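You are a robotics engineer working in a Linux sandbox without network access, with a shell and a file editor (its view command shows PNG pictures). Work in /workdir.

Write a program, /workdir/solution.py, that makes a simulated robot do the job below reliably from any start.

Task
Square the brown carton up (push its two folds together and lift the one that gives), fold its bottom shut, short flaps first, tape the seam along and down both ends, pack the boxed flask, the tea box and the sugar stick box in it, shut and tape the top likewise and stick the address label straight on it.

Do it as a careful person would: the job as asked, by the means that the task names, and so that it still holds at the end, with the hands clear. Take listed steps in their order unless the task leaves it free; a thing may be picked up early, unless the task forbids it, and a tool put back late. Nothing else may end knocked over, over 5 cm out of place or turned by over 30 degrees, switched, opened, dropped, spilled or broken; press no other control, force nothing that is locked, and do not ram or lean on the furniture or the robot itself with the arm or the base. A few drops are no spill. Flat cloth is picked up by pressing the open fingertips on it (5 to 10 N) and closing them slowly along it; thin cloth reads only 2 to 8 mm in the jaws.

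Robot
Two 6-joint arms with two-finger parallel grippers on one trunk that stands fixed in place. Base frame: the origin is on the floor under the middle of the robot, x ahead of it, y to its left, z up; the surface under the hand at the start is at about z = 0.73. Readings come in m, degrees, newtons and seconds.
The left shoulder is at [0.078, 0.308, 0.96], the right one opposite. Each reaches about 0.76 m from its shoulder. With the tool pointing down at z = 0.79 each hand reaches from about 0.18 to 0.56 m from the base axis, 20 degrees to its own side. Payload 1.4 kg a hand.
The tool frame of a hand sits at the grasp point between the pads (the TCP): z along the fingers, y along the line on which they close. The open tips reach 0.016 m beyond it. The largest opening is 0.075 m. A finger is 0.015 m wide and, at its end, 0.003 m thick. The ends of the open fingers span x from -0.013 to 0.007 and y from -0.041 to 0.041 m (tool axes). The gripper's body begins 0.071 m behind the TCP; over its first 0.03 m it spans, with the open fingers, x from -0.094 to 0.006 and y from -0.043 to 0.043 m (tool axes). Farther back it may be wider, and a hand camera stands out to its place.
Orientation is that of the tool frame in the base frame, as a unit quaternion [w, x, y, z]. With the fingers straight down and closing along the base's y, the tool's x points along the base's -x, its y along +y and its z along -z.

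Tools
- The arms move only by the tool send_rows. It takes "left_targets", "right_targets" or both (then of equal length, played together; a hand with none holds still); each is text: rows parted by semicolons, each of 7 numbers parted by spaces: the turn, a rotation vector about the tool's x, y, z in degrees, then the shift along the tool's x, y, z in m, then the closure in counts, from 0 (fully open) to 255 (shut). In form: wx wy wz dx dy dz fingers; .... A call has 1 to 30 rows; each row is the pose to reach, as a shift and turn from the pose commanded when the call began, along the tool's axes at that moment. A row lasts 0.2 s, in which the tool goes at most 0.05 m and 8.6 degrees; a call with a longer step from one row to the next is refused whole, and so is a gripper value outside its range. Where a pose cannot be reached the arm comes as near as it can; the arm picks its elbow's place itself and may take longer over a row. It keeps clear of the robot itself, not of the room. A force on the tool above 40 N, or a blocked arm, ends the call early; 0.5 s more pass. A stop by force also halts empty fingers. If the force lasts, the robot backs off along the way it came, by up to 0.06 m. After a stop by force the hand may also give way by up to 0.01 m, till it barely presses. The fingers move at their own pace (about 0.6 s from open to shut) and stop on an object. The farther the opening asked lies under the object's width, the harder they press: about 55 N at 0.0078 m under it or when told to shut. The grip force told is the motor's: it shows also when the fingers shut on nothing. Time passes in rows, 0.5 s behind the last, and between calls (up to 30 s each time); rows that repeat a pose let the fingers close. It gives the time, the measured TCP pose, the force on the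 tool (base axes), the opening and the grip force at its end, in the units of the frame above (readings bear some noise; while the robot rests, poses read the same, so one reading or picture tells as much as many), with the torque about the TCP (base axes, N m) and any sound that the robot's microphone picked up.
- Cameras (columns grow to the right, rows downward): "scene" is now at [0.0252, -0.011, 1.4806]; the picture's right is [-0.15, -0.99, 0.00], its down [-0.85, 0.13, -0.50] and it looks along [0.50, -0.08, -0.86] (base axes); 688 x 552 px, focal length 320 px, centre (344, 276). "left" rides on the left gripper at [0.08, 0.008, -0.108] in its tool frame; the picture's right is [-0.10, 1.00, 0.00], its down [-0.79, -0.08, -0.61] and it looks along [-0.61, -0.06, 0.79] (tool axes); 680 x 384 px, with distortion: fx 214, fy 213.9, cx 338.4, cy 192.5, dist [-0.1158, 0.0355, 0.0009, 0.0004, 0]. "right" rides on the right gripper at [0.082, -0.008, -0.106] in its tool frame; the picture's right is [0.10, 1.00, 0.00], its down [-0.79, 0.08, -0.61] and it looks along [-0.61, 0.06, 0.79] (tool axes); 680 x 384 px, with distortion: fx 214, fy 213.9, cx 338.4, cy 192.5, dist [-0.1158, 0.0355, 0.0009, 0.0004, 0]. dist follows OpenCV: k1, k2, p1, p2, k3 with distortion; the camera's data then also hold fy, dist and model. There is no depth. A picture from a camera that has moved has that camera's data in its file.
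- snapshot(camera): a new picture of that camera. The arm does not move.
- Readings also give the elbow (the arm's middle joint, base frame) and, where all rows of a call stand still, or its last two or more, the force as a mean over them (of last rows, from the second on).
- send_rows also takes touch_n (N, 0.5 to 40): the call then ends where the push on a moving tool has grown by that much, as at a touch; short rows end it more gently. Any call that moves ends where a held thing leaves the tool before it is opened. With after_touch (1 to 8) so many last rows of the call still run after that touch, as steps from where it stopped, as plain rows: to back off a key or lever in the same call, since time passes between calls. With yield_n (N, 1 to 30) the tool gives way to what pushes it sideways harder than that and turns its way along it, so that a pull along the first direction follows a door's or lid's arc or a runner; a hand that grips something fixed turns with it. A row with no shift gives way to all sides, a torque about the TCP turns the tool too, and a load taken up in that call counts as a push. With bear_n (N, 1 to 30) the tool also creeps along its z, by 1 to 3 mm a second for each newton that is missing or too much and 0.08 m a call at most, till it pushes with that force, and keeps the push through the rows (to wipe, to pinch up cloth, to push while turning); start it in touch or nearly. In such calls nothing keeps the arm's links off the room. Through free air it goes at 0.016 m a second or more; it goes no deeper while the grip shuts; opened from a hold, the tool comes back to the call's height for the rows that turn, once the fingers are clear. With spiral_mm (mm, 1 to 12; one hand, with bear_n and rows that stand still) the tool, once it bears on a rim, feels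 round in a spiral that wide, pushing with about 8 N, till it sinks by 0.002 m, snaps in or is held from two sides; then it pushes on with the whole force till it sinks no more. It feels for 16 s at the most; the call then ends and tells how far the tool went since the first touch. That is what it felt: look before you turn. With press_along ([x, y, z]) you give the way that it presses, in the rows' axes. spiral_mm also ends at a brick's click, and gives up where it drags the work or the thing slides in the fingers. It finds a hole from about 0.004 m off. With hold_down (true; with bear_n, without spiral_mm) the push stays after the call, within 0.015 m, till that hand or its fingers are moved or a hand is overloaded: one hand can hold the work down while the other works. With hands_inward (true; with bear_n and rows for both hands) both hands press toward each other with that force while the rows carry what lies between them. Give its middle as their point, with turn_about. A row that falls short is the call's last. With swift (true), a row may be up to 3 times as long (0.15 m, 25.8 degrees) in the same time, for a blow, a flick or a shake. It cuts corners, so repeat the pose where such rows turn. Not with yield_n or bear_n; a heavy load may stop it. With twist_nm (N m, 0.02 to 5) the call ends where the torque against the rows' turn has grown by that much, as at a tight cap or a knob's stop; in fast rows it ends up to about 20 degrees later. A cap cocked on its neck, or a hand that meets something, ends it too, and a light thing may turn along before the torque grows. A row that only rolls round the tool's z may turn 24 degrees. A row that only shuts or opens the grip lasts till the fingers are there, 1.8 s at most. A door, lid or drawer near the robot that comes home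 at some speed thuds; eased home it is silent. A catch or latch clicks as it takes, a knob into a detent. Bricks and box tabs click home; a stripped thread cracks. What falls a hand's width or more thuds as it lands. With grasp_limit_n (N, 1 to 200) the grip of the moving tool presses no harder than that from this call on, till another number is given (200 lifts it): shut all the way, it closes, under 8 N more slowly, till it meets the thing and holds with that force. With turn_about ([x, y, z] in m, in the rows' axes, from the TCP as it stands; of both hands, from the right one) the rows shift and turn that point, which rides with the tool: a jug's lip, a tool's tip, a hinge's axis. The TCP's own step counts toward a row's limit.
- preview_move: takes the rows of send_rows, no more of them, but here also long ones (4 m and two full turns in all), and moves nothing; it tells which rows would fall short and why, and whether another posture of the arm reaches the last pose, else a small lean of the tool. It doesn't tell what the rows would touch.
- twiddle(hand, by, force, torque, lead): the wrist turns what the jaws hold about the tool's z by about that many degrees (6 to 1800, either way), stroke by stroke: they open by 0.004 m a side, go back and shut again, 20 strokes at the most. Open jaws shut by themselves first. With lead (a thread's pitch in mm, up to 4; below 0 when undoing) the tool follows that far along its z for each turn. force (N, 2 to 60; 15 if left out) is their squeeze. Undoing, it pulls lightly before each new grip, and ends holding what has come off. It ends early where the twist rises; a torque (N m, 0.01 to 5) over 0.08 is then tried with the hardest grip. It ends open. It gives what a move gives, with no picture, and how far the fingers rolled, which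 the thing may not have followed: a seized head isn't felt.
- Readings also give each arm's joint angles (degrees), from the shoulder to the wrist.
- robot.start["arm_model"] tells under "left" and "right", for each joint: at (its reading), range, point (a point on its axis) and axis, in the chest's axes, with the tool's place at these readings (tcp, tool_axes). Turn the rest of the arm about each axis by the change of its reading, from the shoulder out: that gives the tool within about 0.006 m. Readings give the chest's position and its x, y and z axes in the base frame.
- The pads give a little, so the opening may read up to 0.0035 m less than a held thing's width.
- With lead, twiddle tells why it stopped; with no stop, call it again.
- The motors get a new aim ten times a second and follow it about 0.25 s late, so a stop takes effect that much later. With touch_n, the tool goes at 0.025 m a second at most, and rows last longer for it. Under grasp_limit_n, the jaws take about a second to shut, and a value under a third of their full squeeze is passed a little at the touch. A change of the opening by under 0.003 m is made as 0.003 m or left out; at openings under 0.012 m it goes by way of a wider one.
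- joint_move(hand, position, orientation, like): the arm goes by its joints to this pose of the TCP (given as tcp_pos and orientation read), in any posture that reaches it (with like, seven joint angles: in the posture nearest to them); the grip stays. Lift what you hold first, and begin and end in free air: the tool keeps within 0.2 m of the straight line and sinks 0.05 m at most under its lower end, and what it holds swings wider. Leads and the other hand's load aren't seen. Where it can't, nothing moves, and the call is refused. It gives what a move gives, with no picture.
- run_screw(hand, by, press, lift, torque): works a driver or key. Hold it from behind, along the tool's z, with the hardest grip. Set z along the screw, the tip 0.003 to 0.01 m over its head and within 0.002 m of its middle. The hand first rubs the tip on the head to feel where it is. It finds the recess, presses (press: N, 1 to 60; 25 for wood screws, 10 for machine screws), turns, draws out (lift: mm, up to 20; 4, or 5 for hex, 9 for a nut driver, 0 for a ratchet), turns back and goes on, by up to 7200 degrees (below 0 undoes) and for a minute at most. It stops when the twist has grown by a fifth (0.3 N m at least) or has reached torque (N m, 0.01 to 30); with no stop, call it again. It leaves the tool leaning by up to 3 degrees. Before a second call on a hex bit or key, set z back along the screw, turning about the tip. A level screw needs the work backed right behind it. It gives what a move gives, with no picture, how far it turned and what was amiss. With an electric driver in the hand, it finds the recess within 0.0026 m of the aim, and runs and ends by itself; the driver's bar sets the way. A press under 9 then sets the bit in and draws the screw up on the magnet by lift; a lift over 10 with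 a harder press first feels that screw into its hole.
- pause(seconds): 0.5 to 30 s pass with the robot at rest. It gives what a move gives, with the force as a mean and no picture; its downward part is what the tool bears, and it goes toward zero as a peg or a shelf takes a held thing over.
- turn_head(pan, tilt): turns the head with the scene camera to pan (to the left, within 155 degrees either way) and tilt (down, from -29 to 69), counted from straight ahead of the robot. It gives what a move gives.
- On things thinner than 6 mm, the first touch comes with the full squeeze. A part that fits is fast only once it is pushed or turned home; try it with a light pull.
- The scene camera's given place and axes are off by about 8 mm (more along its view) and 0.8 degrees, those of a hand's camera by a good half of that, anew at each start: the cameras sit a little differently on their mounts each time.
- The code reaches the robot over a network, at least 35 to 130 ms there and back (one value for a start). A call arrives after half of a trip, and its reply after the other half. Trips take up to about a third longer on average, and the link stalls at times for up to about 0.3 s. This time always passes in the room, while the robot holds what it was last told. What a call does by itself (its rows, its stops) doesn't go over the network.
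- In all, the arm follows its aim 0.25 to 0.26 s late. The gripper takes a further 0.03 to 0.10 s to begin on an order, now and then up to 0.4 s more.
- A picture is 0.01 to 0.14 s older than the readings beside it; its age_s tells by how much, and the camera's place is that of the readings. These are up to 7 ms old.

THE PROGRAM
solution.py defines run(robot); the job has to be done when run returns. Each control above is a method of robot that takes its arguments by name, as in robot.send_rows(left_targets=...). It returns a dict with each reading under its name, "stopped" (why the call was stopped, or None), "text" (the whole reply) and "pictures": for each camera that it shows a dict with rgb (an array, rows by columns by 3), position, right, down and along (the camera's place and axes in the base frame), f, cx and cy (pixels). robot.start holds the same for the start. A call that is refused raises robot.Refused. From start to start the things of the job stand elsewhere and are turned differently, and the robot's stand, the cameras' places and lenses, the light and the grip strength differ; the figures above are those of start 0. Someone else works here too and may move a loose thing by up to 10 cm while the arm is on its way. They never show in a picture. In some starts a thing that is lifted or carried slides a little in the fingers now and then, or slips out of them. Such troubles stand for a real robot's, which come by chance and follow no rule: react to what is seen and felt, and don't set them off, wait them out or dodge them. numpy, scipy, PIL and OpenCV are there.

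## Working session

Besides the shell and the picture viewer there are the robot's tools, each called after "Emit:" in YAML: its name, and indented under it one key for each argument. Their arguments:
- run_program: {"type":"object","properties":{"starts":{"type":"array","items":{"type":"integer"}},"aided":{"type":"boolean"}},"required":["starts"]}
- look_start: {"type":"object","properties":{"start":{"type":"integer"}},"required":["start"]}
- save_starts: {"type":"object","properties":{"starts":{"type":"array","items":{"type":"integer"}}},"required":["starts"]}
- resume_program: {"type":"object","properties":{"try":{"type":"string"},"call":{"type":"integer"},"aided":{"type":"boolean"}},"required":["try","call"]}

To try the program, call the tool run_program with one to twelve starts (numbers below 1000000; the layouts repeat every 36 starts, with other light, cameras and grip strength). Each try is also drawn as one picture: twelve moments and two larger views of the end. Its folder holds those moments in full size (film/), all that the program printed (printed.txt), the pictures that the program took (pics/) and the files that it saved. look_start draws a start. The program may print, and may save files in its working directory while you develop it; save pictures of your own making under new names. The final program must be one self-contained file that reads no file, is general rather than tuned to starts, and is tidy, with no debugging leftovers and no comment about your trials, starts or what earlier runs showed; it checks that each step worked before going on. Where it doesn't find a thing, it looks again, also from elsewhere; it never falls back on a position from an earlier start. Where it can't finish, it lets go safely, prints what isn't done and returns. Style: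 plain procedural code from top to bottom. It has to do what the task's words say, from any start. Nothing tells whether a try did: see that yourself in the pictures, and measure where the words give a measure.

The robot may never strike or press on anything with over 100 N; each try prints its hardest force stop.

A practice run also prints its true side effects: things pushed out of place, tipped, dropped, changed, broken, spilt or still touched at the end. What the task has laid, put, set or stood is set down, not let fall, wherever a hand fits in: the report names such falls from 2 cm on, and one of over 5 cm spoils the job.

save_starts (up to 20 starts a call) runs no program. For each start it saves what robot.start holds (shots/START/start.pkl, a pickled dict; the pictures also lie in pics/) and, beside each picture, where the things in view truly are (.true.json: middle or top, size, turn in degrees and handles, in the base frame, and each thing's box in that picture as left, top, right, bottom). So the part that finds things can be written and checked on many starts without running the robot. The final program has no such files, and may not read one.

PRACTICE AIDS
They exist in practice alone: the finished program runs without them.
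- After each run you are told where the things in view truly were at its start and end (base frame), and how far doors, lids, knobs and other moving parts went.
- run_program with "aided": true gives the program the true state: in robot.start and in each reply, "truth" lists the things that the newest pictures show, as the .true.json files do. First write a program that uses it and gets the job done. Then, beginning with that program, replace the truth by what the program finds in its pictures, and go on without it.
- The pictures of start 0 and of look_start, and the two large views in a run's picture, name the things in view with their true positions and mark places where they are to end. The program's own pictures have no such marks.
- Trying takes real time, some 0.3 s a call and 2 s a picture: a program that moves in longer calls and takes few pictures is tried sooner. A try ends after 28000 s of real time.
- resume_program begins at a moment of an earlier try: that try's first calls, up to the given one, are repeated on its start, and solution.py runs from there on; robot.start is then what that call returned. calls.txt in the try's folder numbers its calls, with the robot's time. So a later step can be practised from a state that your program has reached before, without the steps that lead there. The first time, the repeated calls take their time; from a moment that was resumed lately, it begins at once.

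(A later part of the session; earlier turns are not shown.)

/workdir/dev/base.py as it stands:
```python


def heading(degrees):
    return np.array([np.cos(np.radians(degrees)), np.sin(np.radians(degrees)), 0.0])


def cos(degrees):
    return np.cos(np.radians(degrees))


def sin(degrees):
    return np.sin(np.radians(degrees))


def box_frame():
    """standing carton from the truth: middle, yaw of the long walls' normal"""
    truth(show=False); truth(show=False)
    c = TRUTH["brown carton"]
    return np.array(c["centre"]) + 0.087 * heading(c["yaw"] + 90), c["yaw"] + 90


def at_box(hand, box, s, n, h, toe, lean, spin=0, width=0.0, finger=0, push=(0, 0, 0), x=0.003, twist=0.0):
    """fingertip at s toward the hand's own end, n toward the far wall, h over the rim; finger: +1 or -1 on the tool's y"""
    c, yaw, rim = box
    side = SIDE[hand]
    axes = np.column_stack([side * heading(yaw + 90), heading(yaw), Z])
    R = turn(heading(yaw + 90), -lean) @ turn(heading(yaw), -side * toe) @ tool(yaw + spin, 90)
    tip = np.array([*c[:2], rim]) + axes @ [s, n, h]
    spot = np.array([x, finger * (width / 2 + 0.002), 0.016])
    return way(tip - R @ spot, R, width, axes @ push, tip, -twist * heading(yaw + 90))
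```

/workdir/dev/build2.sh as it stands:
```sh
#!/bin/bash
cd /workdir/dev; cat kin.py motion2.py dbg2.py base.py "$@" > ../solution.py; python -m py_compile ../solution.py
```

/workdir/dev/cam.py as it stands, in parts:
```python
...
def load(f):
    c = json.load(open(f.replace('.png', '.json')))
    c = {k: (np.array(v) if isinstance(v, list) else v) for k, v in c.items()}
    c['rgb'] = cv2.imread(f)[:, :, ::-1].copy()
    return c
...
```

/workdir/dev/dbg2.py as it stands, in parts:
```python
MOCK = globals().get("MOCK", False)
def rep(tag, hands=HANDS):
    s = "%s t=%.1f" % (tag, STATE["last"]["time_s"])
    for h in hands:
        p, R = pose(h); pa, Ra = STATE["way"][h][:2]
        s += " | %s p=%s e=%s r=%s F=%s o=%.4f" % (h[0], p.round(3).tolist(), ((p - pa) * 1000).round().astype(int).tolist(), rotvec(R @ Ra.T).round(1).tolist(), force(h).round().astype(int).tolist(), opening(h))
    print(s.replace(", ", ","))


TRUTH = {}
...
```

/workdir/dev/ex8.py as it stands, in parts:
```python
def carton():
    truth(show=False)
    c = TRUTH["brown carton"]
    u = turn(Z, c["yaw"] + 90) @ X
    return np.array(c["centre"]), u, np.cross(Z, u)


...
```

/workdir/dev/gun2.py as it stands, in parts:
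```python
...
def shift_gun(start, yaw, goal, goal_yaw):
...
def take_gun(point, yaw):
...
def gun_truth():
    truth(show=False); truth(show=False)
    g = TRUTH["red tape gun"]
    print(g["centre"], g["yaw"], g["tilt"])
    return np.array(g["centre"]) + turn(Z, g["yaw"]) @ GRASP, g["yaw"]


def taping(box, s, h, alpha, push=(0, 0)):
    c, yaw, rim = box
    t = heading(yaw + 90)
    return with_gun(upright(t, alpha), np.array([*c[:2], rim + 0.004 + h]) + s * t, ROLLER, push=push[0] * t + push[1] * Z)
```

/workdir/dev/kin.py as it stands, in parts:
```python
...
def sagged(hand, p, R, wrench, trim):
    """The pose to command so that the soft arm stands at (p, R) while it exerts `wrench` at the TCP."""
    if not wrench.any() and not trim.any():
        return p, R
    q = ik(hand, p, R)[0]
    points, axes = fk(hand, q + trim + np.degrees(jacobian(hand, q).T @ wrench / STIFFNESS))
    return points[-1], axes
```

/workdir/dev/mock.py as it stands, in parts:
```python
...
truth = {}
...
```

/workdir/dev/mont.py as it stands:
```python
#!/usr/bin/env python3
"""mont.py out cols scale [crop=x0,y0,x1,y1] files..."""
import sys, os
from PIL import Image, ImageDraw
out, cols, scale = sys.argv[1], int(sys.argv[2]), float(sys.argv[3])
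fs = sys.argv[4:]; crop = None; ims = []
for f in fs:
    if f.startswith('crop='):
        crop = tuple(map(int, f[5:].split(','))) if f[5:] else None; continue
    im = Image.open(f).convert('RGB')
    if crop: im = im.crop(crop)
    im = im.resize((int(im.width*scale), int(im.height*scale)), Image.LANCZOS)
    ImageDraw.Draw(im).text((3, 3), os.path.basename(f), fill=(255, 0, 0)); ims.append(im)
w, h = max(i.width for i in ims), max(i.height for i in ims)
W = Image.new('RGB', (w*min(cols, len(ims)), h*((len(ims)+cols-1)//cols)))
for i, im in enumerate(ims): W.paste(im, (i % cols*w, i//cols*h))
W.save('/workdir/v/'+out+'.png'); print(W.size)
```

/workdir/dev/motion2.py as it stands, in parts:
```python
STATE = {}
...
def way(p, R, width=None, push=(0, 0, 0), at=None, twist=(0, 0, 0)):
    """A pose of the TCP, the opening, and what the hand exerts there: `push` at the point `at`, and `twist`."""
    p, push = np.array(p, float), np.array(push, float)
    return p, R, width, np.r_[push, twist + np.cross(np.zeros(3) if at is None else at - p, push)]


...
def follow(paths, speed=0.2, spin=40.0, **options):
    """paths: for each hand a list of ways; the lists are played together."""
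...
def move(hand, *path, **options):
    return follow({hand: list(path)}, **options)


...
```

View /workdir/v/out.png

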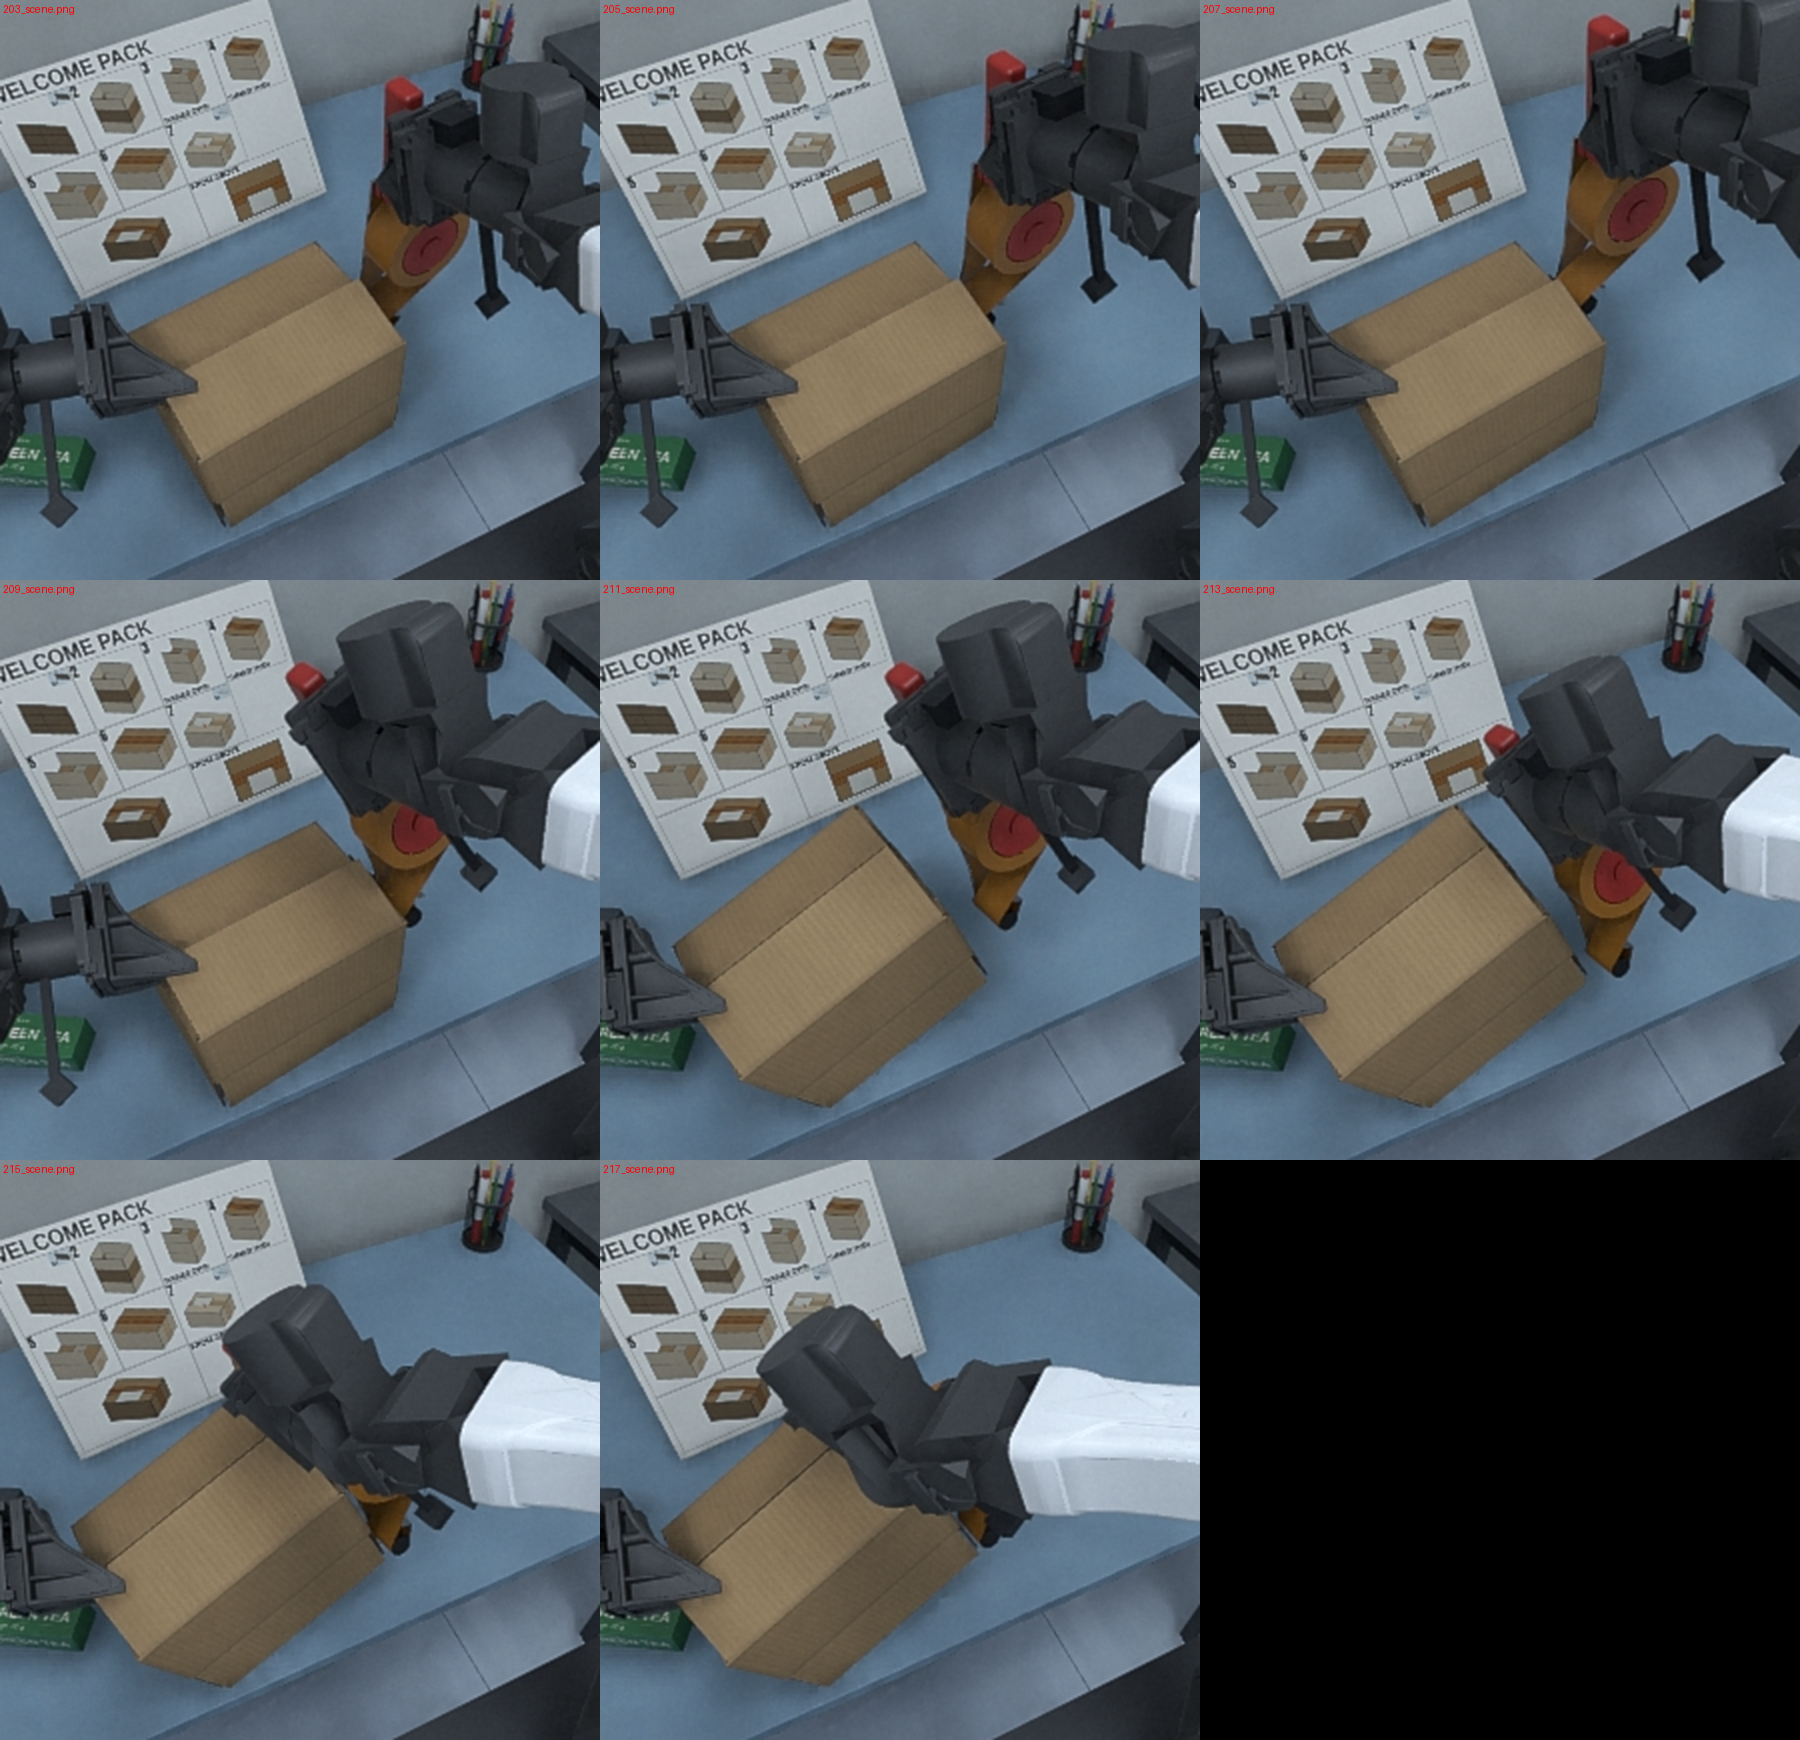

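```bash
cd /workdir; python - <<'EOF'
import pickle
LOG,SHOTS=pickle.load(open('runs/052_start22/log.pkl','rb'))
for r,a in LOG: print(r['time_s'], r.get('heard'), r['right_wrist_force'], r['right_moment'])
print([k for k in SHOTS[-1][2]])
EOF
python dev/mont.py out 1 2 $(ls runs/052_start22/pics/*left.png | tail -1)
```

```text
210.1 None [-3.1, -3.2, -4.4] [-0.83, -0.12, 0.05]
211.7 rip [0.5, -2.6, -6.2] [-0.75, -0.18, 0.07]
213.2 rip [0.3, -4.4, -6.5] [-0.72, -0.2, 0.07]
216.8 None [1.0, -1.6, -2.0] [0.02, -0.01, 0.09]
219.1 snap [-0.2, -1.2, -4.4] [0.12, -0.07, -0.03]
221.2 None [0.0, 0.0, -3.9] [0.24, -0.1, 0.0]
223.8 None [1.6, -2.4, -1.6] [-0.01, -0.01, 0.0]
225.7 None [-0.5, -6.6, -4.4] [-0.2, -0.08, 0.0]
['brown carton', 'boxed flask', 'inside', 'tea box', 'sugar stick box', 'address label', 'left bottom flap', 'red tape gun', 'right bottom flap', 'left wall', 'front bottom flap', 'right wall', 'back bottom flap', 'back wall', 'left top flap', 'front top flap']
(1360, 768)
```

View /workdir/runs/052_start22/film.png

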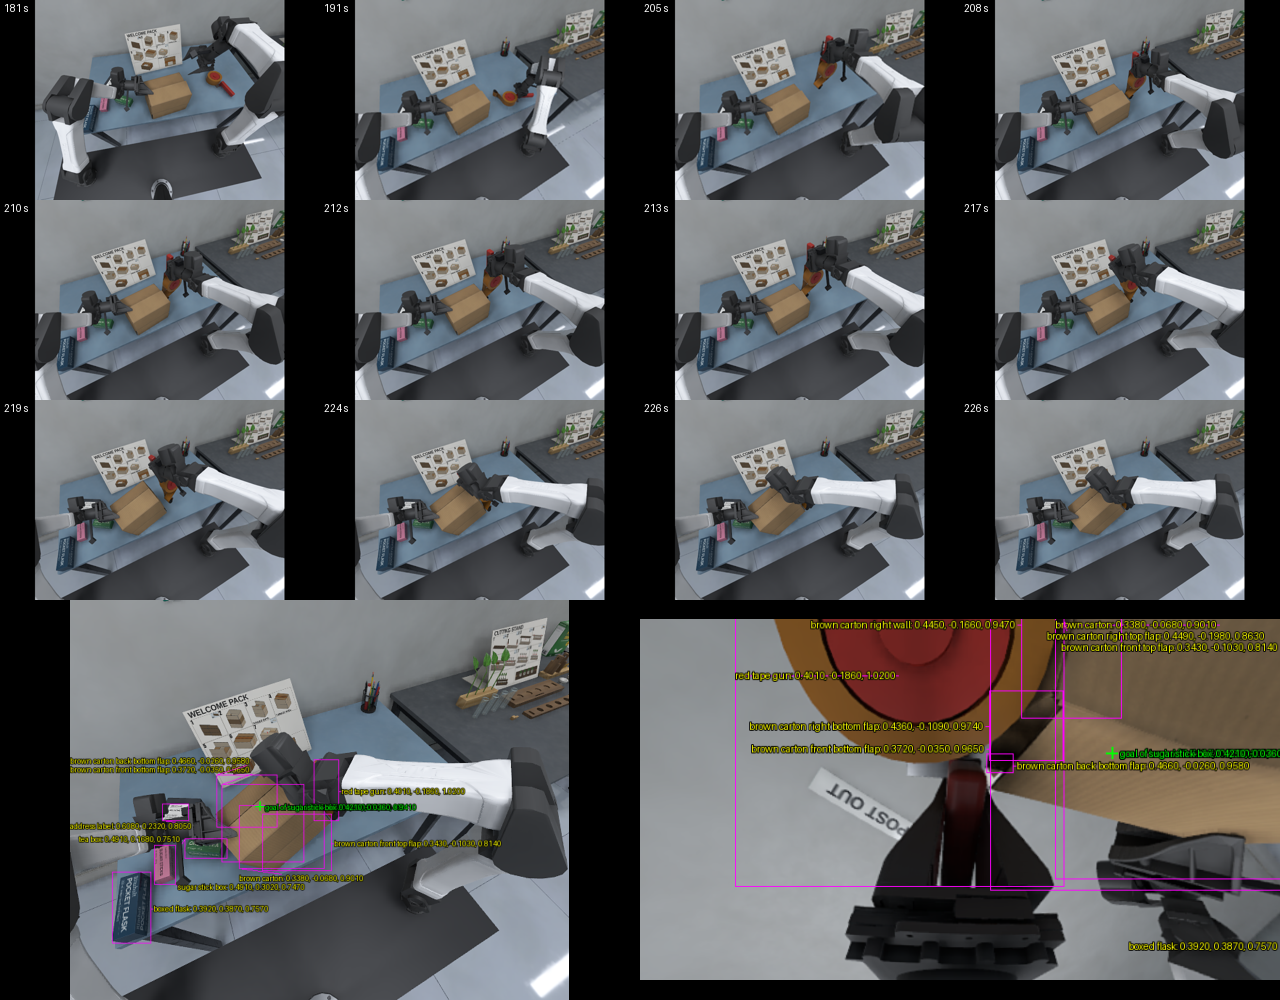

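```bash
cd /workdir
cd dev; cat > hold.py <<'EOF'


def rolled(box, side, phi, width=0.0, down=4, twist=0.45, out=0.0, rise=0.0):
    r = 0.062
    return at_box("left", box, 0.09 + out, side * (0.085 - r * sin(phi) + 0.002 * cos(phi)), r * cos(phi) + 0.002 * sin(phi) + rise, 70,
                  side * phi, -90, width, push=(0, 0, -down), twist=side * twist)


def press(box, n, h, f, width=0.0):
    return at_box("right", box, 0.01, n, h, 32, np.interp(h, [0.02, 0.1], [0, 12]), -90, width, push=(0, 0, -f), x=-0.013)


def corner(box, back=0.0, f=0.0, brace=0.0):
    p, R, width, wrench = at_box("left", box, 0.072 + back, 0, 0.004 + back, 45, 0, 0, 0.075, -1, (0, 0, -f), -0.003)
    t = heading(box[1] + 90)
    return p, R, width, wrench + way(p, R, width, -brace * t, p + R @ [0, 0.0375, 0.016])[3]


def assume(hand, w):
    STATE["way"][hand] = w; STATE["aim"][hand] = sagged(hand, w[0], w[1], w[3], np.zeros(6))


def hand_over(box):
    move("right", press(box, 0.022, 0.036, 3), speed=0.06)
    move("right", press(box, 0, 0.036, 3, 0.044), press(box, 0, 0.036, 3, 0.044), speed=0.06); truth()
    follow({"right": [press(box, 0, 0.016, 11, 0.044)], "left": [rolled(box, -1, 77, 0, 1, 0.1)]}, speed=0.06); rep("both"); truth()
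    move("left", rolled(box, -1, 77, 0.014, 0, 0, 0, 0.005), rolled(box, -1, 77, 0.014, 0, 0, 0, 0.005), rolled(box, -1, 77, 0.014, 0, 0, 0.07, 0.01), speed=0.08); truth()
    move("right", press(box, 0, 0.004, 14, 0.044), speed=0.06); rep("flat", ["right"]); truth()
    c, yaw = box_frame(); box = (c, yaw, box[2])
    move("left", corner(box, 0.08), corner(box, 0.01), speed=0.1)
    follow({"left": [corner(box), corner(box, 0, 12)], "right": [press(box, 0, 0.004, 14, 0.044), press(box, 0, 0.004, 0, 0.044)]}, speed=0.05)
    move("right", press(box, 0, 0.05, 0, 0.044), at_box("right", box, 0.14, 0, 0.13, 20, 25, -90, 0.075), speed=0.1); rep("held"); truth(); truth("left")
    return box
EOF
cat > ex21.py <<'EOF'


def main(robot):
    c, yaw = box_frame(); print(c, yaw)
    box = (c, yaw, 0.917)
    assume("left", rolled(box, -1, 77)); assume("right", press(box, 0.022, 0.006, 8))
    box = hand_over(box)
    robot.turn_head(pan=-25, tilt=55)
    TRUTH.setdefault("red tape gun", {'centre': [0.531, -0.549, 0.759], 'yaw': 14.0, 'tilt': 0})
    p, a = gun_truth()
    shift_gun(p, a, [0.40, -0.55], 65)
    p, a = gun_truth()
    if MOCK: p, a = [0.40, -0.55], 65
    take_gun(p, a)
    move("right", taping(box, -0.24, 0.0, 0), taping(box, -0.17, -0.06, 0), speed=0.15); rep("before", ["right"])
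    gun_truth(); truth()
EOF
./build2.sh gun2.py hold.py ex21.py; python mock.py ../runs/050_start22 | cut -c1-200
```

```text
dry run ok
```

Emit:
resume_program:
  try: "050_start22"
  call: 131
  aided: true

```text
start 22: the program ran to its end; ended at 218 s after 36 calls; force stops 0; side effects: wp carton back bottom is still touched; wp gun is still touched; picture: runs/053_start22/film.png
truly, at the start (base frame, m): brown carton middle [0.445, -0.163, 0.732], turned -85.0 degrees; boxed flask middle [0.38, 0.192, 0.757], turned -95.0 degrees; brown carton inside top [0.401, -0.167, 0.818], turned -85.0 degrees; tea box middle [0.498, 0.166, 0.751], turned -114.0 degrees; sugar stick box middle [0.627, 0.003, 0.747], turned 144.0 degrees; address label middle [0.614, 0.207, 0.805], turned -104.0 degrees; brown carton left bottom flap middle [0.353, -0.136, 0.739], turned to 0.0 degrees (shut 90.0, open 0.0); brown carton front bottom flap middle [0.352, -0.171, 0.732], turned to 0.0 degrees (shut 90.0, open 0.0); brown carton left wall middle [0.442, -0.128, 0.739], turned to 2.0 degrees (shut 90.0, open 0.0); brown carton back bottom flap middle [0.366, -0.34, 0.742], turned to 0.0 degrees (shut 90.0, open 0.0); brown carton left top flap middle [0.532, -0.12, 0.739], turned to 0.0 degrees (shut 90.0, open 0.0); brown carton back wall middle [0.459, -0.332, 0.742], turned to 178.0 degrees (shut 90.0, open 0.0); brown carton front top flap middle [0.539, -0.155, 0.732], turned to 0.0 degrees (shut 90.0, open 0.0); brown carton back top flap middle [0.553, -0.324, 0.742], turned to 0.0 degrees (shut 90.0, open 0.0)
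truly, at the end (base frame, m): brown carton middle [0.308, -0.132, 0.864], turned -85.0 degrees; boxed flask middle [0.392, 0.387, 0.757], turned 174.0 degrees; brown carton inside top [0.394, -0.125, 0.91], turned -85.0 degrees; tea box middle [0.491, 0.168, 0.751], turned -120.0 degrees; sugar stick box middle [0.491, 0.302, 0.747], turned 177.0 degrees; address label middle [0.608, 0.232, 0.805], turned -118.0 degrees; brown carton left bottom flap middle [0.387, -0.046, 0.912], turned to 90.0 degrees (shut 90.0, open 0.0); brown carton left wall middle [0.384, -0.003, 0.865], turned to 90.2 degrees (shut 90.0, open 0.0); red tape gun middle [0.43, -0.342, 1.002], turned -165.0 degrees; brown carton back bottom flap middle [0.437, -0.12, 0.916], turned to 90.3 degrees (shut 90.0, open 0.0); brown carton left top flap middle [0.385, -0.003, 0.775], turned to 0.0 degrees (shut 90.0, open 0.0); brown carton front bottom flap middle [0.337, -0.13, 0.946], turned to 44.1 degrees (shut 90.0, open 0.0); brown carton back wall middle [0.481, -0.116, 0.866], turned to 89.8 degrees (shut 90.0, open 0.0); brown carton right bottom flap middle [0.401, -0.203, 0.912], turned to 90.0 degrees (shut 90.0, open 0.0); brown carton front top flap middle [0.321, -0.131, 0.771], turned to 14.8 degrees (shut 90.0, open 0.0); brown carton right wall middle [0.406, -0.246, 0.865], turned to 90.2 degrees (shut 90.0, open 0.0)
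truly, parts that move: brown carton left bottom flap turns from 90 (shut) to 0 (open) degrees: 0 at the start, 0 to 108.4 on the way, 90 at the end; brown carton front bottom flap turns from 90 (shut) to 0 (open) degrees: 0 at the start, -4.7 to 76.1 on the way, 44.1 at the end; brown carton left wall turns from 90 (shut) to 0 (open) degrees: 2 at the start, 2 to 90.3 on the way, 90.2 at the end; brown carton back bottom flap turns from 90 (shut) to 0 (open) degrees: 0 at the start, -1.4 to 90.3 on the way, 90.3 at the end; brown carton left top flap turns from 90 (shut) to 0 (open) degrees: 0 at the start, 0 to 0 on the way, 0 at the end; brown carton back wall turns from 90 (shut) to 0 (open) degrees: 178 at the start, 89.7 to 178 on the way, 89.8 at the end; brown carton front top flap turns from 90 (shut) to 0 (open) degrees: 0 at the start, -1 to 16 on the way, 14.8 at the end; brown carton back top flap turns from 90 (shut) to 0 (open) degrees: 0 at the start, -1.8 to 1.3 on the way, -0.6 at the end
[ 0.4249 -0.1164  0.866 ] 9.0
   T: kb=84 kt=-1 fb=74 ft=3 lb=89 lw=90 rb=89 ([0.334, -0.131, 0.867], -82.0, 90)
both t=182.4 | l p=[0.384,-0.015,0.939] e=[-8,1,4] r=[0.5,3.7,-0.4] F=[-2,0,3] o=0.0028 | r p=[0.438,-0.126,0.941] e=[12,-2,-12] r=[-3.8,-0.3,2.7] F=[7,0,10] o=0.0440
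   T: kb=85 kt=-1 fb=75 ft=5 lb=89 lw=90 rb=89 ([0.328, -0.131, 0.866], -83.0, 90)
   T: kb=86 kt=-1 fb=75 ft=6 lb=89 lw=90 rb=89 ([0.325, -0.131, 0.866], -84.0, 90)
flat t=185.6 | r p=[0.436,-0.126,0.937] e=[10,-3,-4] r=[-4.1,0.6,2.5] F=[4,-1,17] o=0.0437
   T: kb=86 kt=-1 fb=76 ft=6 lb=89 lw=90 rb=89 ([0.325, -0.131, 0.866], -84.0, 90)
held t=194.1 | l p=[0.394,-0.01,0.904] e=[-3,1,-1] r=[0.7,0.5,1.5] F=[1,1,11] o=0.0750 | r p=[0.438,-0.262,1.057] e=[17,8,-3] r=[-0.0,2.6,3.7] F=[-2,1,-2] o=0.0750
   T: kb=90 kt=-1 fb=44 ft=15 lb=90 lw=90 rb=90 ([0.307, -0.133, 0.863], -85.0, 89)
   T: kb=90 kt=-1 fb=44 ft=15 lb=90 lw=90 rb=90 ([0.307, -0.133, 0.863], -85.0, 89)
[0.531, -0.549, 0.759] 14.0 0
grip t=200.2 | r p=[0.484,-0.581,0.756] e=[-1,-2,0] r=[-0.2,0.1,-0.4] F=[-1,1,0] o=0.0218
[0.42, -0.49, 0.759] 65.0 0
grip t=210.5 | r p=[0.416,-0.544,0.756] e=[2,1,0] r=[-0.1,-0.6,-0.1] F=[0,0,0] o=0.0218
before t=217.8 | r p=[0.434,-0.323,1.053] e=[-2,0,-2] r=[0.3,0.6,0.0] F=[4,-2,-3] o=0.0218
[0.43, -0.342, 1.002] -165.0 89
   T: kb=90 fb=44 ft=14 lb=90 lw=90 rb=90 ([0.308, -0.132, 0.864], -85.0, 89)
```

```bash
cd /workdir; python dev/mont.py out 3 2.0 crop=200,130,500,400 $(ls runs/053_start22/pics/*scene.png | sed -n '4,12p'); cp v/out.png v/a.png; python dev/mont.py out 1 1.5 $(ls runs/053_start22/pics/*left.png | tail -1)
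```

```text
(1800, 1620)
(1020, 576)
```

View /workdir/v/a.png

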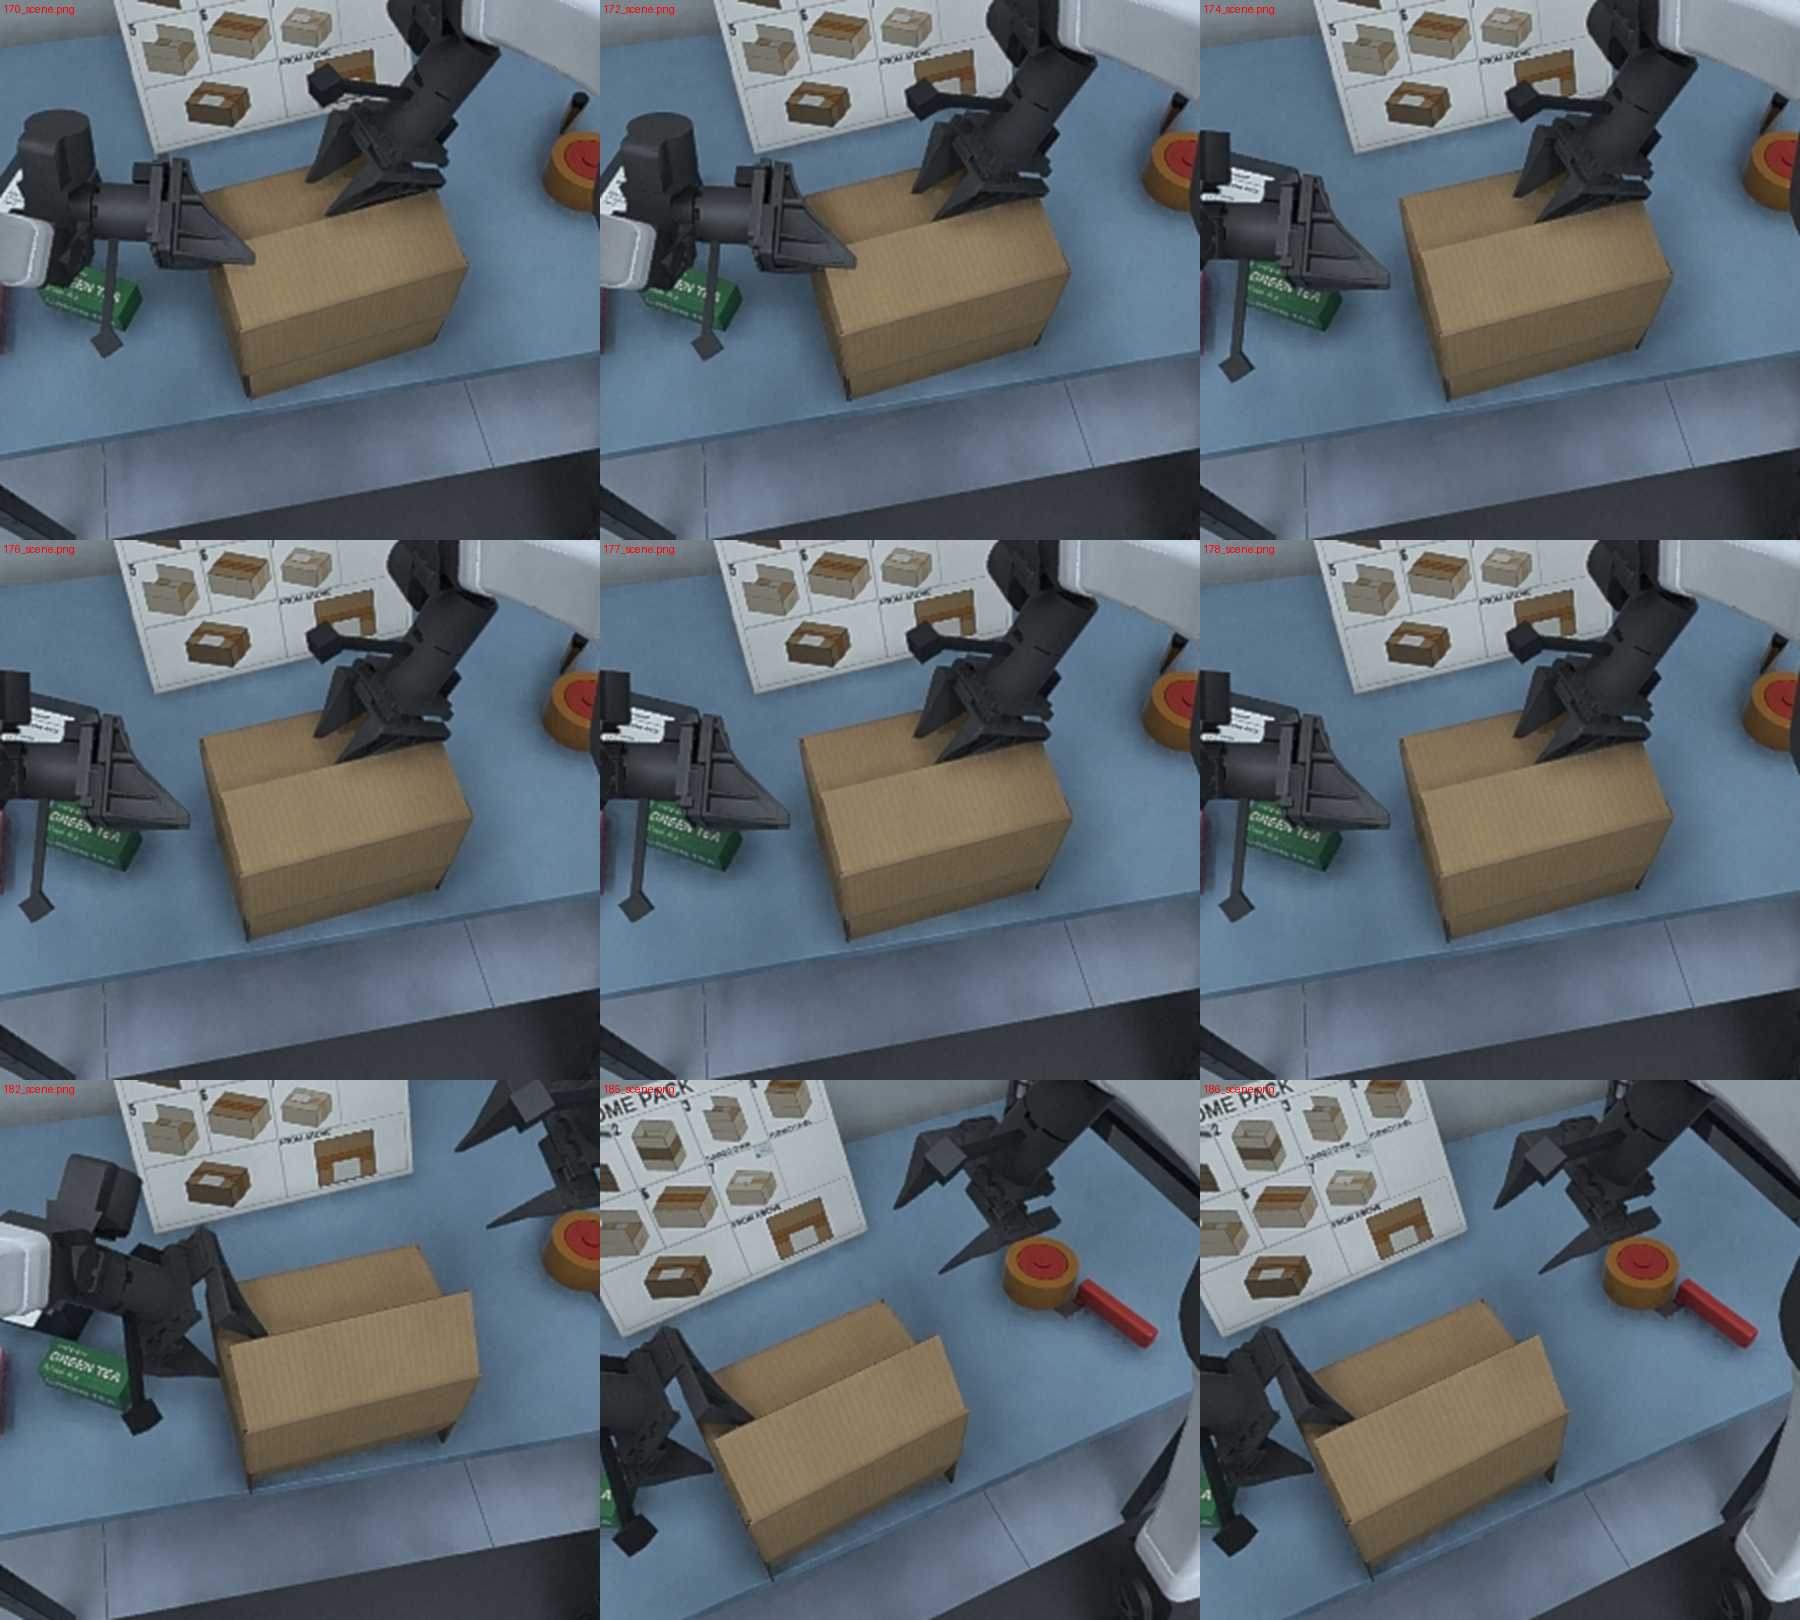

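```bash
cd /workdir/dev; python - <<'EOF'
s=open('hold.py').read()
a=s.index('def corner'); b=s.index('def assume')
s=s[:a]+'''def straddle(box, h, f=0.0, out=0.0, brace=0.0):
    return at_box("left", box, 0.095 + out, 0, h, 45, 0, -90, 0.044, push=(-brace, 0, -f), x=0.007)


'''+s[b:]
a=s.index('def hand_over')
s=s[:a]+'''def hand_over(box):
    move("right", press(box, 0.022, 0.05, 0), press(box, 0, 0.05, 0, 0.05), press(box, 0, 0.05, 0, 0.05), speed=0.08); truth()
    follow({"right": [press(box, 0, 0.022, 0, 0.05), press(box, 0, 0.016, 9, 0.05)], "left": [rolled(box, -1, 77), rolled(box, -1, 77, 0, 1, 0.1)]}, speed=0.06); rep("both"); truth()
    move("left", rolled(box, -1, 77, 0.014, 0, 0, 0, 0.005), rolled(box, -1, 77, 0.014, 0, 0, 0, 0.005), rolled(box, -1, 77, 0.014, 0, 0, 0.07, 0.01), speed=0.08); truth()
    move("right", press(box, 0, 0.004, 15, 0.05), speed=0.06); rep("flat", ["right"]); truth()
    c, yaw = box_frame(); box = (c, yaw, box[2])
    move("left", straddle(box, 0.05, 0, 0.06), straddle(box, 0.04), straddle(box, 0.012), speed=0.1)
    follow({"left": [straddle(box, 0.004), straddle(box, 0.004, 14)], "right": [press(box, 0, 0.004, 15, 0.05), press(box, 0, 0.004, 0, 0.05)]}, speed=0.05)
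    move("right", press(box, 0, 0.05, 0, 0.05), at_box("right", box, 0.14, 0, 0.13, 20, 25, -90, 0.075), speed=0.1); rep("held"); truth(); truth("left")
    return box
'''
open('hold.py','w').write(s)
EOF
./build2.sh gun2.py hold.py ex21.py; python mock.py ../runs/050_start22 | cut -c1-200
```

```text
dry run ok
```

Emit:
resume_program:
  try: "050_start22"
  call: 131
  aided: true

```text
start 22: the program ran to its end; ended at 220 s after 35 calls; force stops 0; side effects: wp carton back bottom is still touched; wp carton front bottom is still touched; picture: runs/054_start22/film.png
truly, at the start (base frame, m): brown carton middle [0.445, -0.163, 0.732], turned -85.0 degrees; boxed flask middle [0.38, 0.192, 0.757], turned -95.0 degrees; brown carton inside top [0.401, -0.167, 0.818], turned -85.0 degrees; tea box middle [0.498, 0.166, 0.751], turned -114.0 degrees; sugar stick box middle [0.627, 0.003, 0.747], turned 144.0 degrees; address label middle [0.614, 0.207, 0.805], turned -104.0 degrees; brown carton left bottom flap middle [0.353, -0.136, 0.739], turned to 0.0 degrees (shut 90.0, open 0.0); brown carton front bottom flap middle [0.352, -0.171, 0.732], turned to 0.0 degrees (shut 90.0, open 0.0); brown carton left wall middle [0.442, -0.128, 0.739], turned to 2.0 degrees (shut 90.0, open 0.0); brown carton back bottom flap middle [0.366, -0.34, 0.742], turned to 0.0 degrees (shut 90.0, open 0.0); brown carton left top flap middle [0.532, -0.12, 0.739], turned to 0.0 degrees (shut 90.0, open 0.0); brown carton back wall middle [0.459, -0.332, 0.742], turned to 178.0 degrees (shut 90.0, open 0.0); brown carton front top flap middle [0.539, -0.155, 0.732], turned to 0.0 degrees (shut 90.0, open 0.0); brown carton back top flap middle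 [0.553, -0.324, 0.742], turned to 0.0 degrees (shut 90.0, open 0.0)
truly, at the end (base frame, m): brown carton middle [0.342, -0.132, 0.866], turned -81.0 degrees; boxed flask middle [0.392, 0.387, 0.757], turned 174.0 degrees; brown carton inside top [0.427, -0.119, 0.911], turned -81.0 degrees; tea box middle [0.491, 0.168, 0.751], turned -120.0 degrees; sugar stick box middle [0.491, 0.302, 0.747], turned 177.0 degrees; address label middle [0.608, 0.232, 0.805], turned -118.0 degrees; brown carton left bottom flap middle [0.415, -0.041, 0.914], turned to 89.2 degrees (shut 90.0, open 0.0); brown carton left wall middle [0.409, 0.001, 0.866], turned to 89.9 degrees (shut 90.0, open 0.0); brown carton back bottom flap middle [0.473, -0.112, 0.93], turned to 72.7 degrees (shut 90.0, open 0.0); brown carton front bottom flap middle [0.384, -0.126, 0.925], turned to 80.1 degrees (shut 90.0, open 0.0); brown carton back wall middle [0.513, -0.106, 0.866], turned to 90.1 degrees (shut 90.0, open 0.0); brown carton right bottom flap middle [0.44, -0.197, 0.914], turned to 89.2 degrees (shut 90.0, open 0.0); brown carton left top flap middle [0.409, 0.001, 0.777], turned to 0.0 degrees (shut 90.0, open 0.0); brown carton back top flap middle [0.513, -0.106, 0.773], turned to -0.0 degrees (shut 90.0, open 0.0); brown carton front top flap middle [0.342, -0.132, 0.773], turned to 0.9 degrees (shut 90.0, open 0.0); brown carton right wall middle [0.446, -0.239, 0.866], turned to 89.9 degrees (shut 90.0, open 0.0)
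truly, parts that move: brown carton left bottom flap turns from 90 (shut) to 0 (open) degrees: 0 at the start, 0 to 90 on the way, 89.2 at the end; brown carton front bottom flap turns from 90 (shut) to 0 (open) degrees: 0 at the start, 0 to 90.3 on the way, 80.1 at the end; brown carton left wall turns from 90 (shut) to 0 (open) degrees: 2 at the start, 2 to 90.2 on the way, 89.9 at the end; brown carton back bottom flap turns from 90 (shut) to 0 (open) degrees: 0 at the start, 0 to 90.3 on the way, 72.7 at the end; brown carton left top flap turns from 90 (shut) to 0 (open) degrees: 0 at the start, 0 to 0 on the way, 0 at the end; brown carton back wall turns from 90 (shut) to 0 (open) degrees: 178 at the start, 89.8 to 178 on the way, 90.1 at the end; brown carton front top flap turns from 90 (shut) to 0 (open) degrees: 0 at the start, 0 to 2.6 on the way, 0.9 at the end; brown carton back top flap turns from 90 (shut) to 0 (open) degrees: 0 at the start, -0.3 to 0 on the way, -0 at the end
[ 0.4249 -0.1164  0.866 ] 9.0
   T: kb=84 fb=75 ft=2 lb=89 lw=90 rb=89 ([0.339, -0.13, 0.866], -81.0, 90)
both t=182.2 | l p=[0.389,-0.014,0.94] e=[-3,2,5] r=[0.3,3.1,0.7] F=[1,0,2] o=0.0025 | r p=[0.429,-0.121,0.952] e=[3,3,-2] r=[-1.6,2.2,3.2] F=[3,0,10] o=0.0498
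   T: kb=84 fb=75 ft=2 lb=89 lw=90 rb=89 ([0.338, -0.13, 0.866], -81.0, 90)
   T: kb=78 fb=76 ft=1 lb=89 lw=89 rb=89 ([0.34, -0.129, 0.866], -81.0, 90)
flat t=185.6 | r p=[0.427,-0.122,0.936] e=[1,1,-6] r=[-2.0,2.4,3.4] F=[3,-1,14] o=0.0496
   T: kb=90 fb=88 ft=1 lb=90 lw=89 rb=90 ([0.34, -0.129, 0.866], -81.0, 90)
held t=195.3 | l p=[0.407,-0.013,0.933] e=[-3,2,-5] r=[1.0,0.7,1.6] F=[1,0,14] o=0.0434 | r p=[0.46,-0.253,1.056] e=[16,10,-3] r=[0.0,2.6,3.4] F=[-3,2,-3] o=0.0750
   T: kb=87 fb=90 ft=1 lb=90 lw=89 rb=90 ([0.34, -0.129, 0.866], -81.0, 90)
   T: kb=87 fb=90 ft=1 lb=90 lw=89 rb=90 ([0.34, -0.129, 0.866], -81.0, 90)
[0.531, -0.549, 0.759] 14.0 0
grip t=201.4 | r p=[0.486,-0.581,0.76] e=[1,-2,4] r=[-0.3,-0.3,-0.3] F=[4,-4,-1] o=0.0218
[0.407, -0.492, 0.759] 66.0 0
grip t=211.7 | r p=[0.404,-0.547,0.758] e=[2,0,2] r=[-0.1,-0.5,-0.2] F=[0,-1,2] o=0.0218
STOP stopped in row 23 (right hand): the held thing left the tool; the commanded pose is now the measured one
before t=219.6 | r p=[0.467,-0.317,1.088] e=[0,0,0] r=[0.0,0.0,0.0] F=[1,0,0] o=0.0000
[0.557, -0.52, 0.779] 106.0 90
   T: kb=72 fb=80 lb=89 lw=89 rb=89 ([0.342, -0.132, 0.866], -81.0, 90)
```

View /workdir/runs/054_start22/film.png

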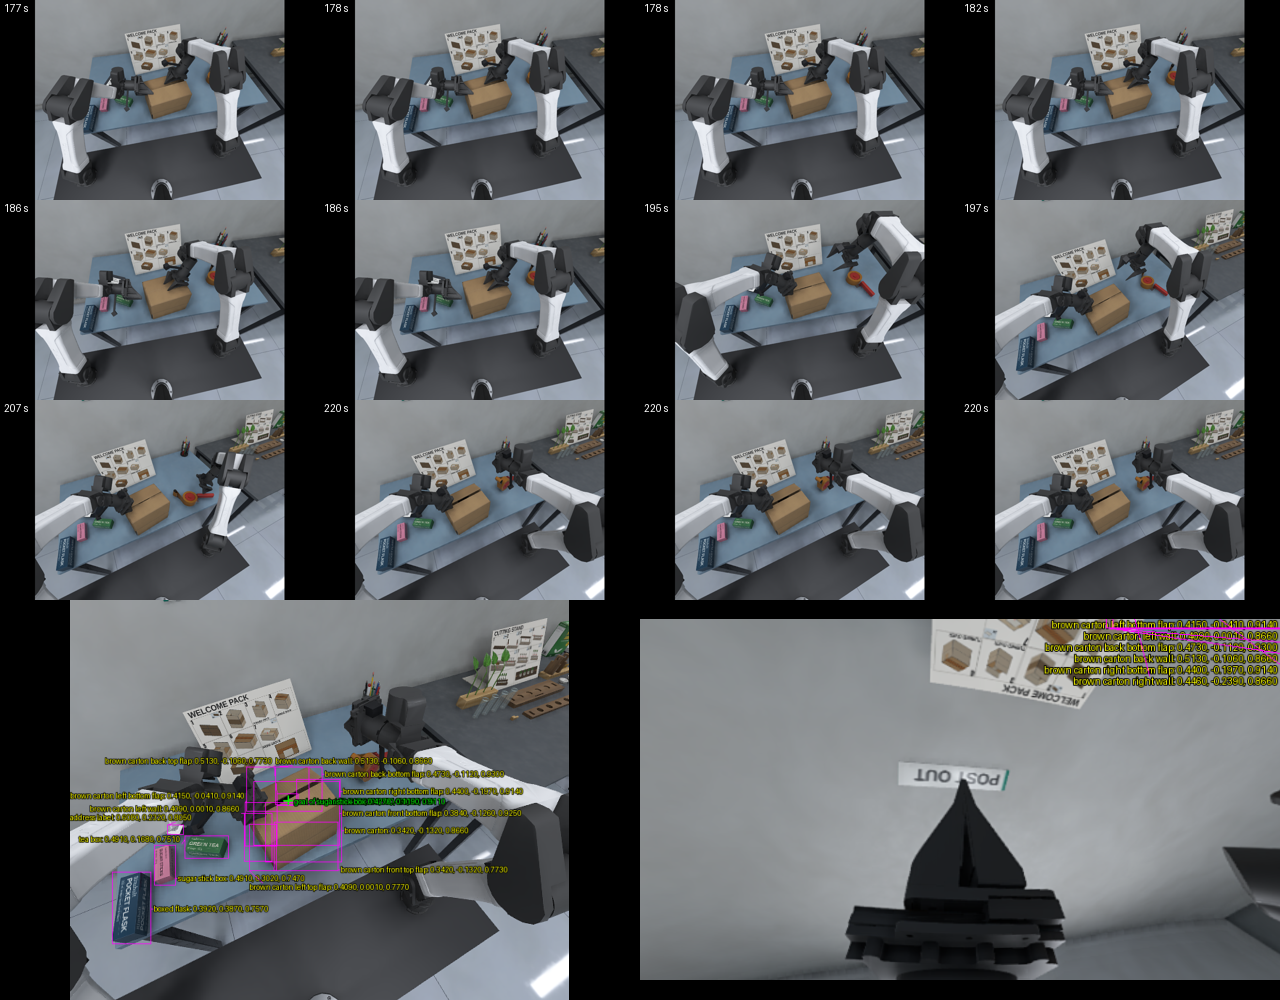

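```bash
cd /workdir; python - <<'EOF'
import pickle
for run in ('053','054'):
  LOG,SHOTS=pickle.load(open('runs/%s_start22/log.pkl'%run,'rb'))
  for r,a in LOG[-4:]: print(r['time_s'], r.get('heard'), r['right_tcp_pos'], r['right_wrist_force'], r['right_opening'], r['right_grasp_force'], r['left_wrist_force'], r['stopped'])
  print(SHOTS[-1][2].get('red tape gun'))
EOF
tail -22 runs/054_start22/calls.txt | tr '\n' ';'; ls runs/054_start22
```

```text
209.3 None [0.4153, -0.5441, 0.758] [0.4, -0.2, 0.5] 0.0599 0.1 [1.3, 0.3, 12.9] None
210.5 None [0.4161, -0.5435, 0.7563] [0.2, -0.1, -0.2] 0.0218 50.1 [-0.5, 0.3, 12.0] None
212.5 None [0.4166, -0.542, 0.8511] [1.3, -0.2, -5.7] 0.0218 50.3 [0.4, 0.7, 12.2] None
217.8 None [0.434, -0.3226, 1.0529] [3.5, -1.8, -2.6] 0.0218 50.3 [1.3, 1.6, 11.2] None
{'name': 'red tape gun', 'centre': [0.43, -0.342, 1.002], 'size': [0.307, 0.125, 0.058], 'yaw': -165.0, 'tilt': 89, 'foot_top_z': [0.848, 1.156], 'handles': [[0.43, -0.324, 1.096]]}
210.5 None [0.4046, -0.5457, 0.7579] [-0.4, 0.2, 2.4] 0.0599 0.0 [0.9, -0.3, 12.9] None
211.7 None [0.4041, -0.5469, 0.7582] [-0.1, -1.0, 2.0] 0.0218 50.0 [1.3, -0.6, 12.7] None
213.7 None [0.4047, -0.5441, 0.8512] [-0.1, 0.1, -5.1] 0.0218 50.1 [0.4, -0.3, 13.9] None
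219.6 thud [0.4673, -0.3174, 1.0875] [1.3, -0.1, 0.4] 0.0 38.9 [0.4, -0.4, 2.6] stopped in row 23 (right hand): the held thing left the tool; the commanded pose is now the measured one
{'name': 'red tape gun', 'centre': [0.557, -0.52, 0.779], 'size': [0.307, 0.125, 0.058], 'yaw': 106.0, 'tilt': 90, 'foot_top_z': [0.666, 0.893], 'handles': [[0.583, -0.61, 0.762]]}
145 192.5 s send_rows;146 195.3 s send_rows;147 195.4 s snapshot;148 195.6 s snapshot;149 196.8 s turn_head;150 196.9 s snapshot;151 197.1 s snapshot;152 198.6 s joint_move;153 200.2 s send_rows;154 201.4 s send_rows;155 204.4 s send_rows;156 206.8 s send_rows;157 206.9 s snapshot;158 207.0 s snapshot;159 208.8 s joint_move;160 210.5 s send_rows;161 211.7 s send_rows;162 213.7 s send_rows;163 219.6 s send_rows;164 219.7 s snapshot;165 219.8 s snapshot;166 219.9 s snapshot;calls.txt
film
film.png
log.pkl
pics
printed.txt
solution.py
```

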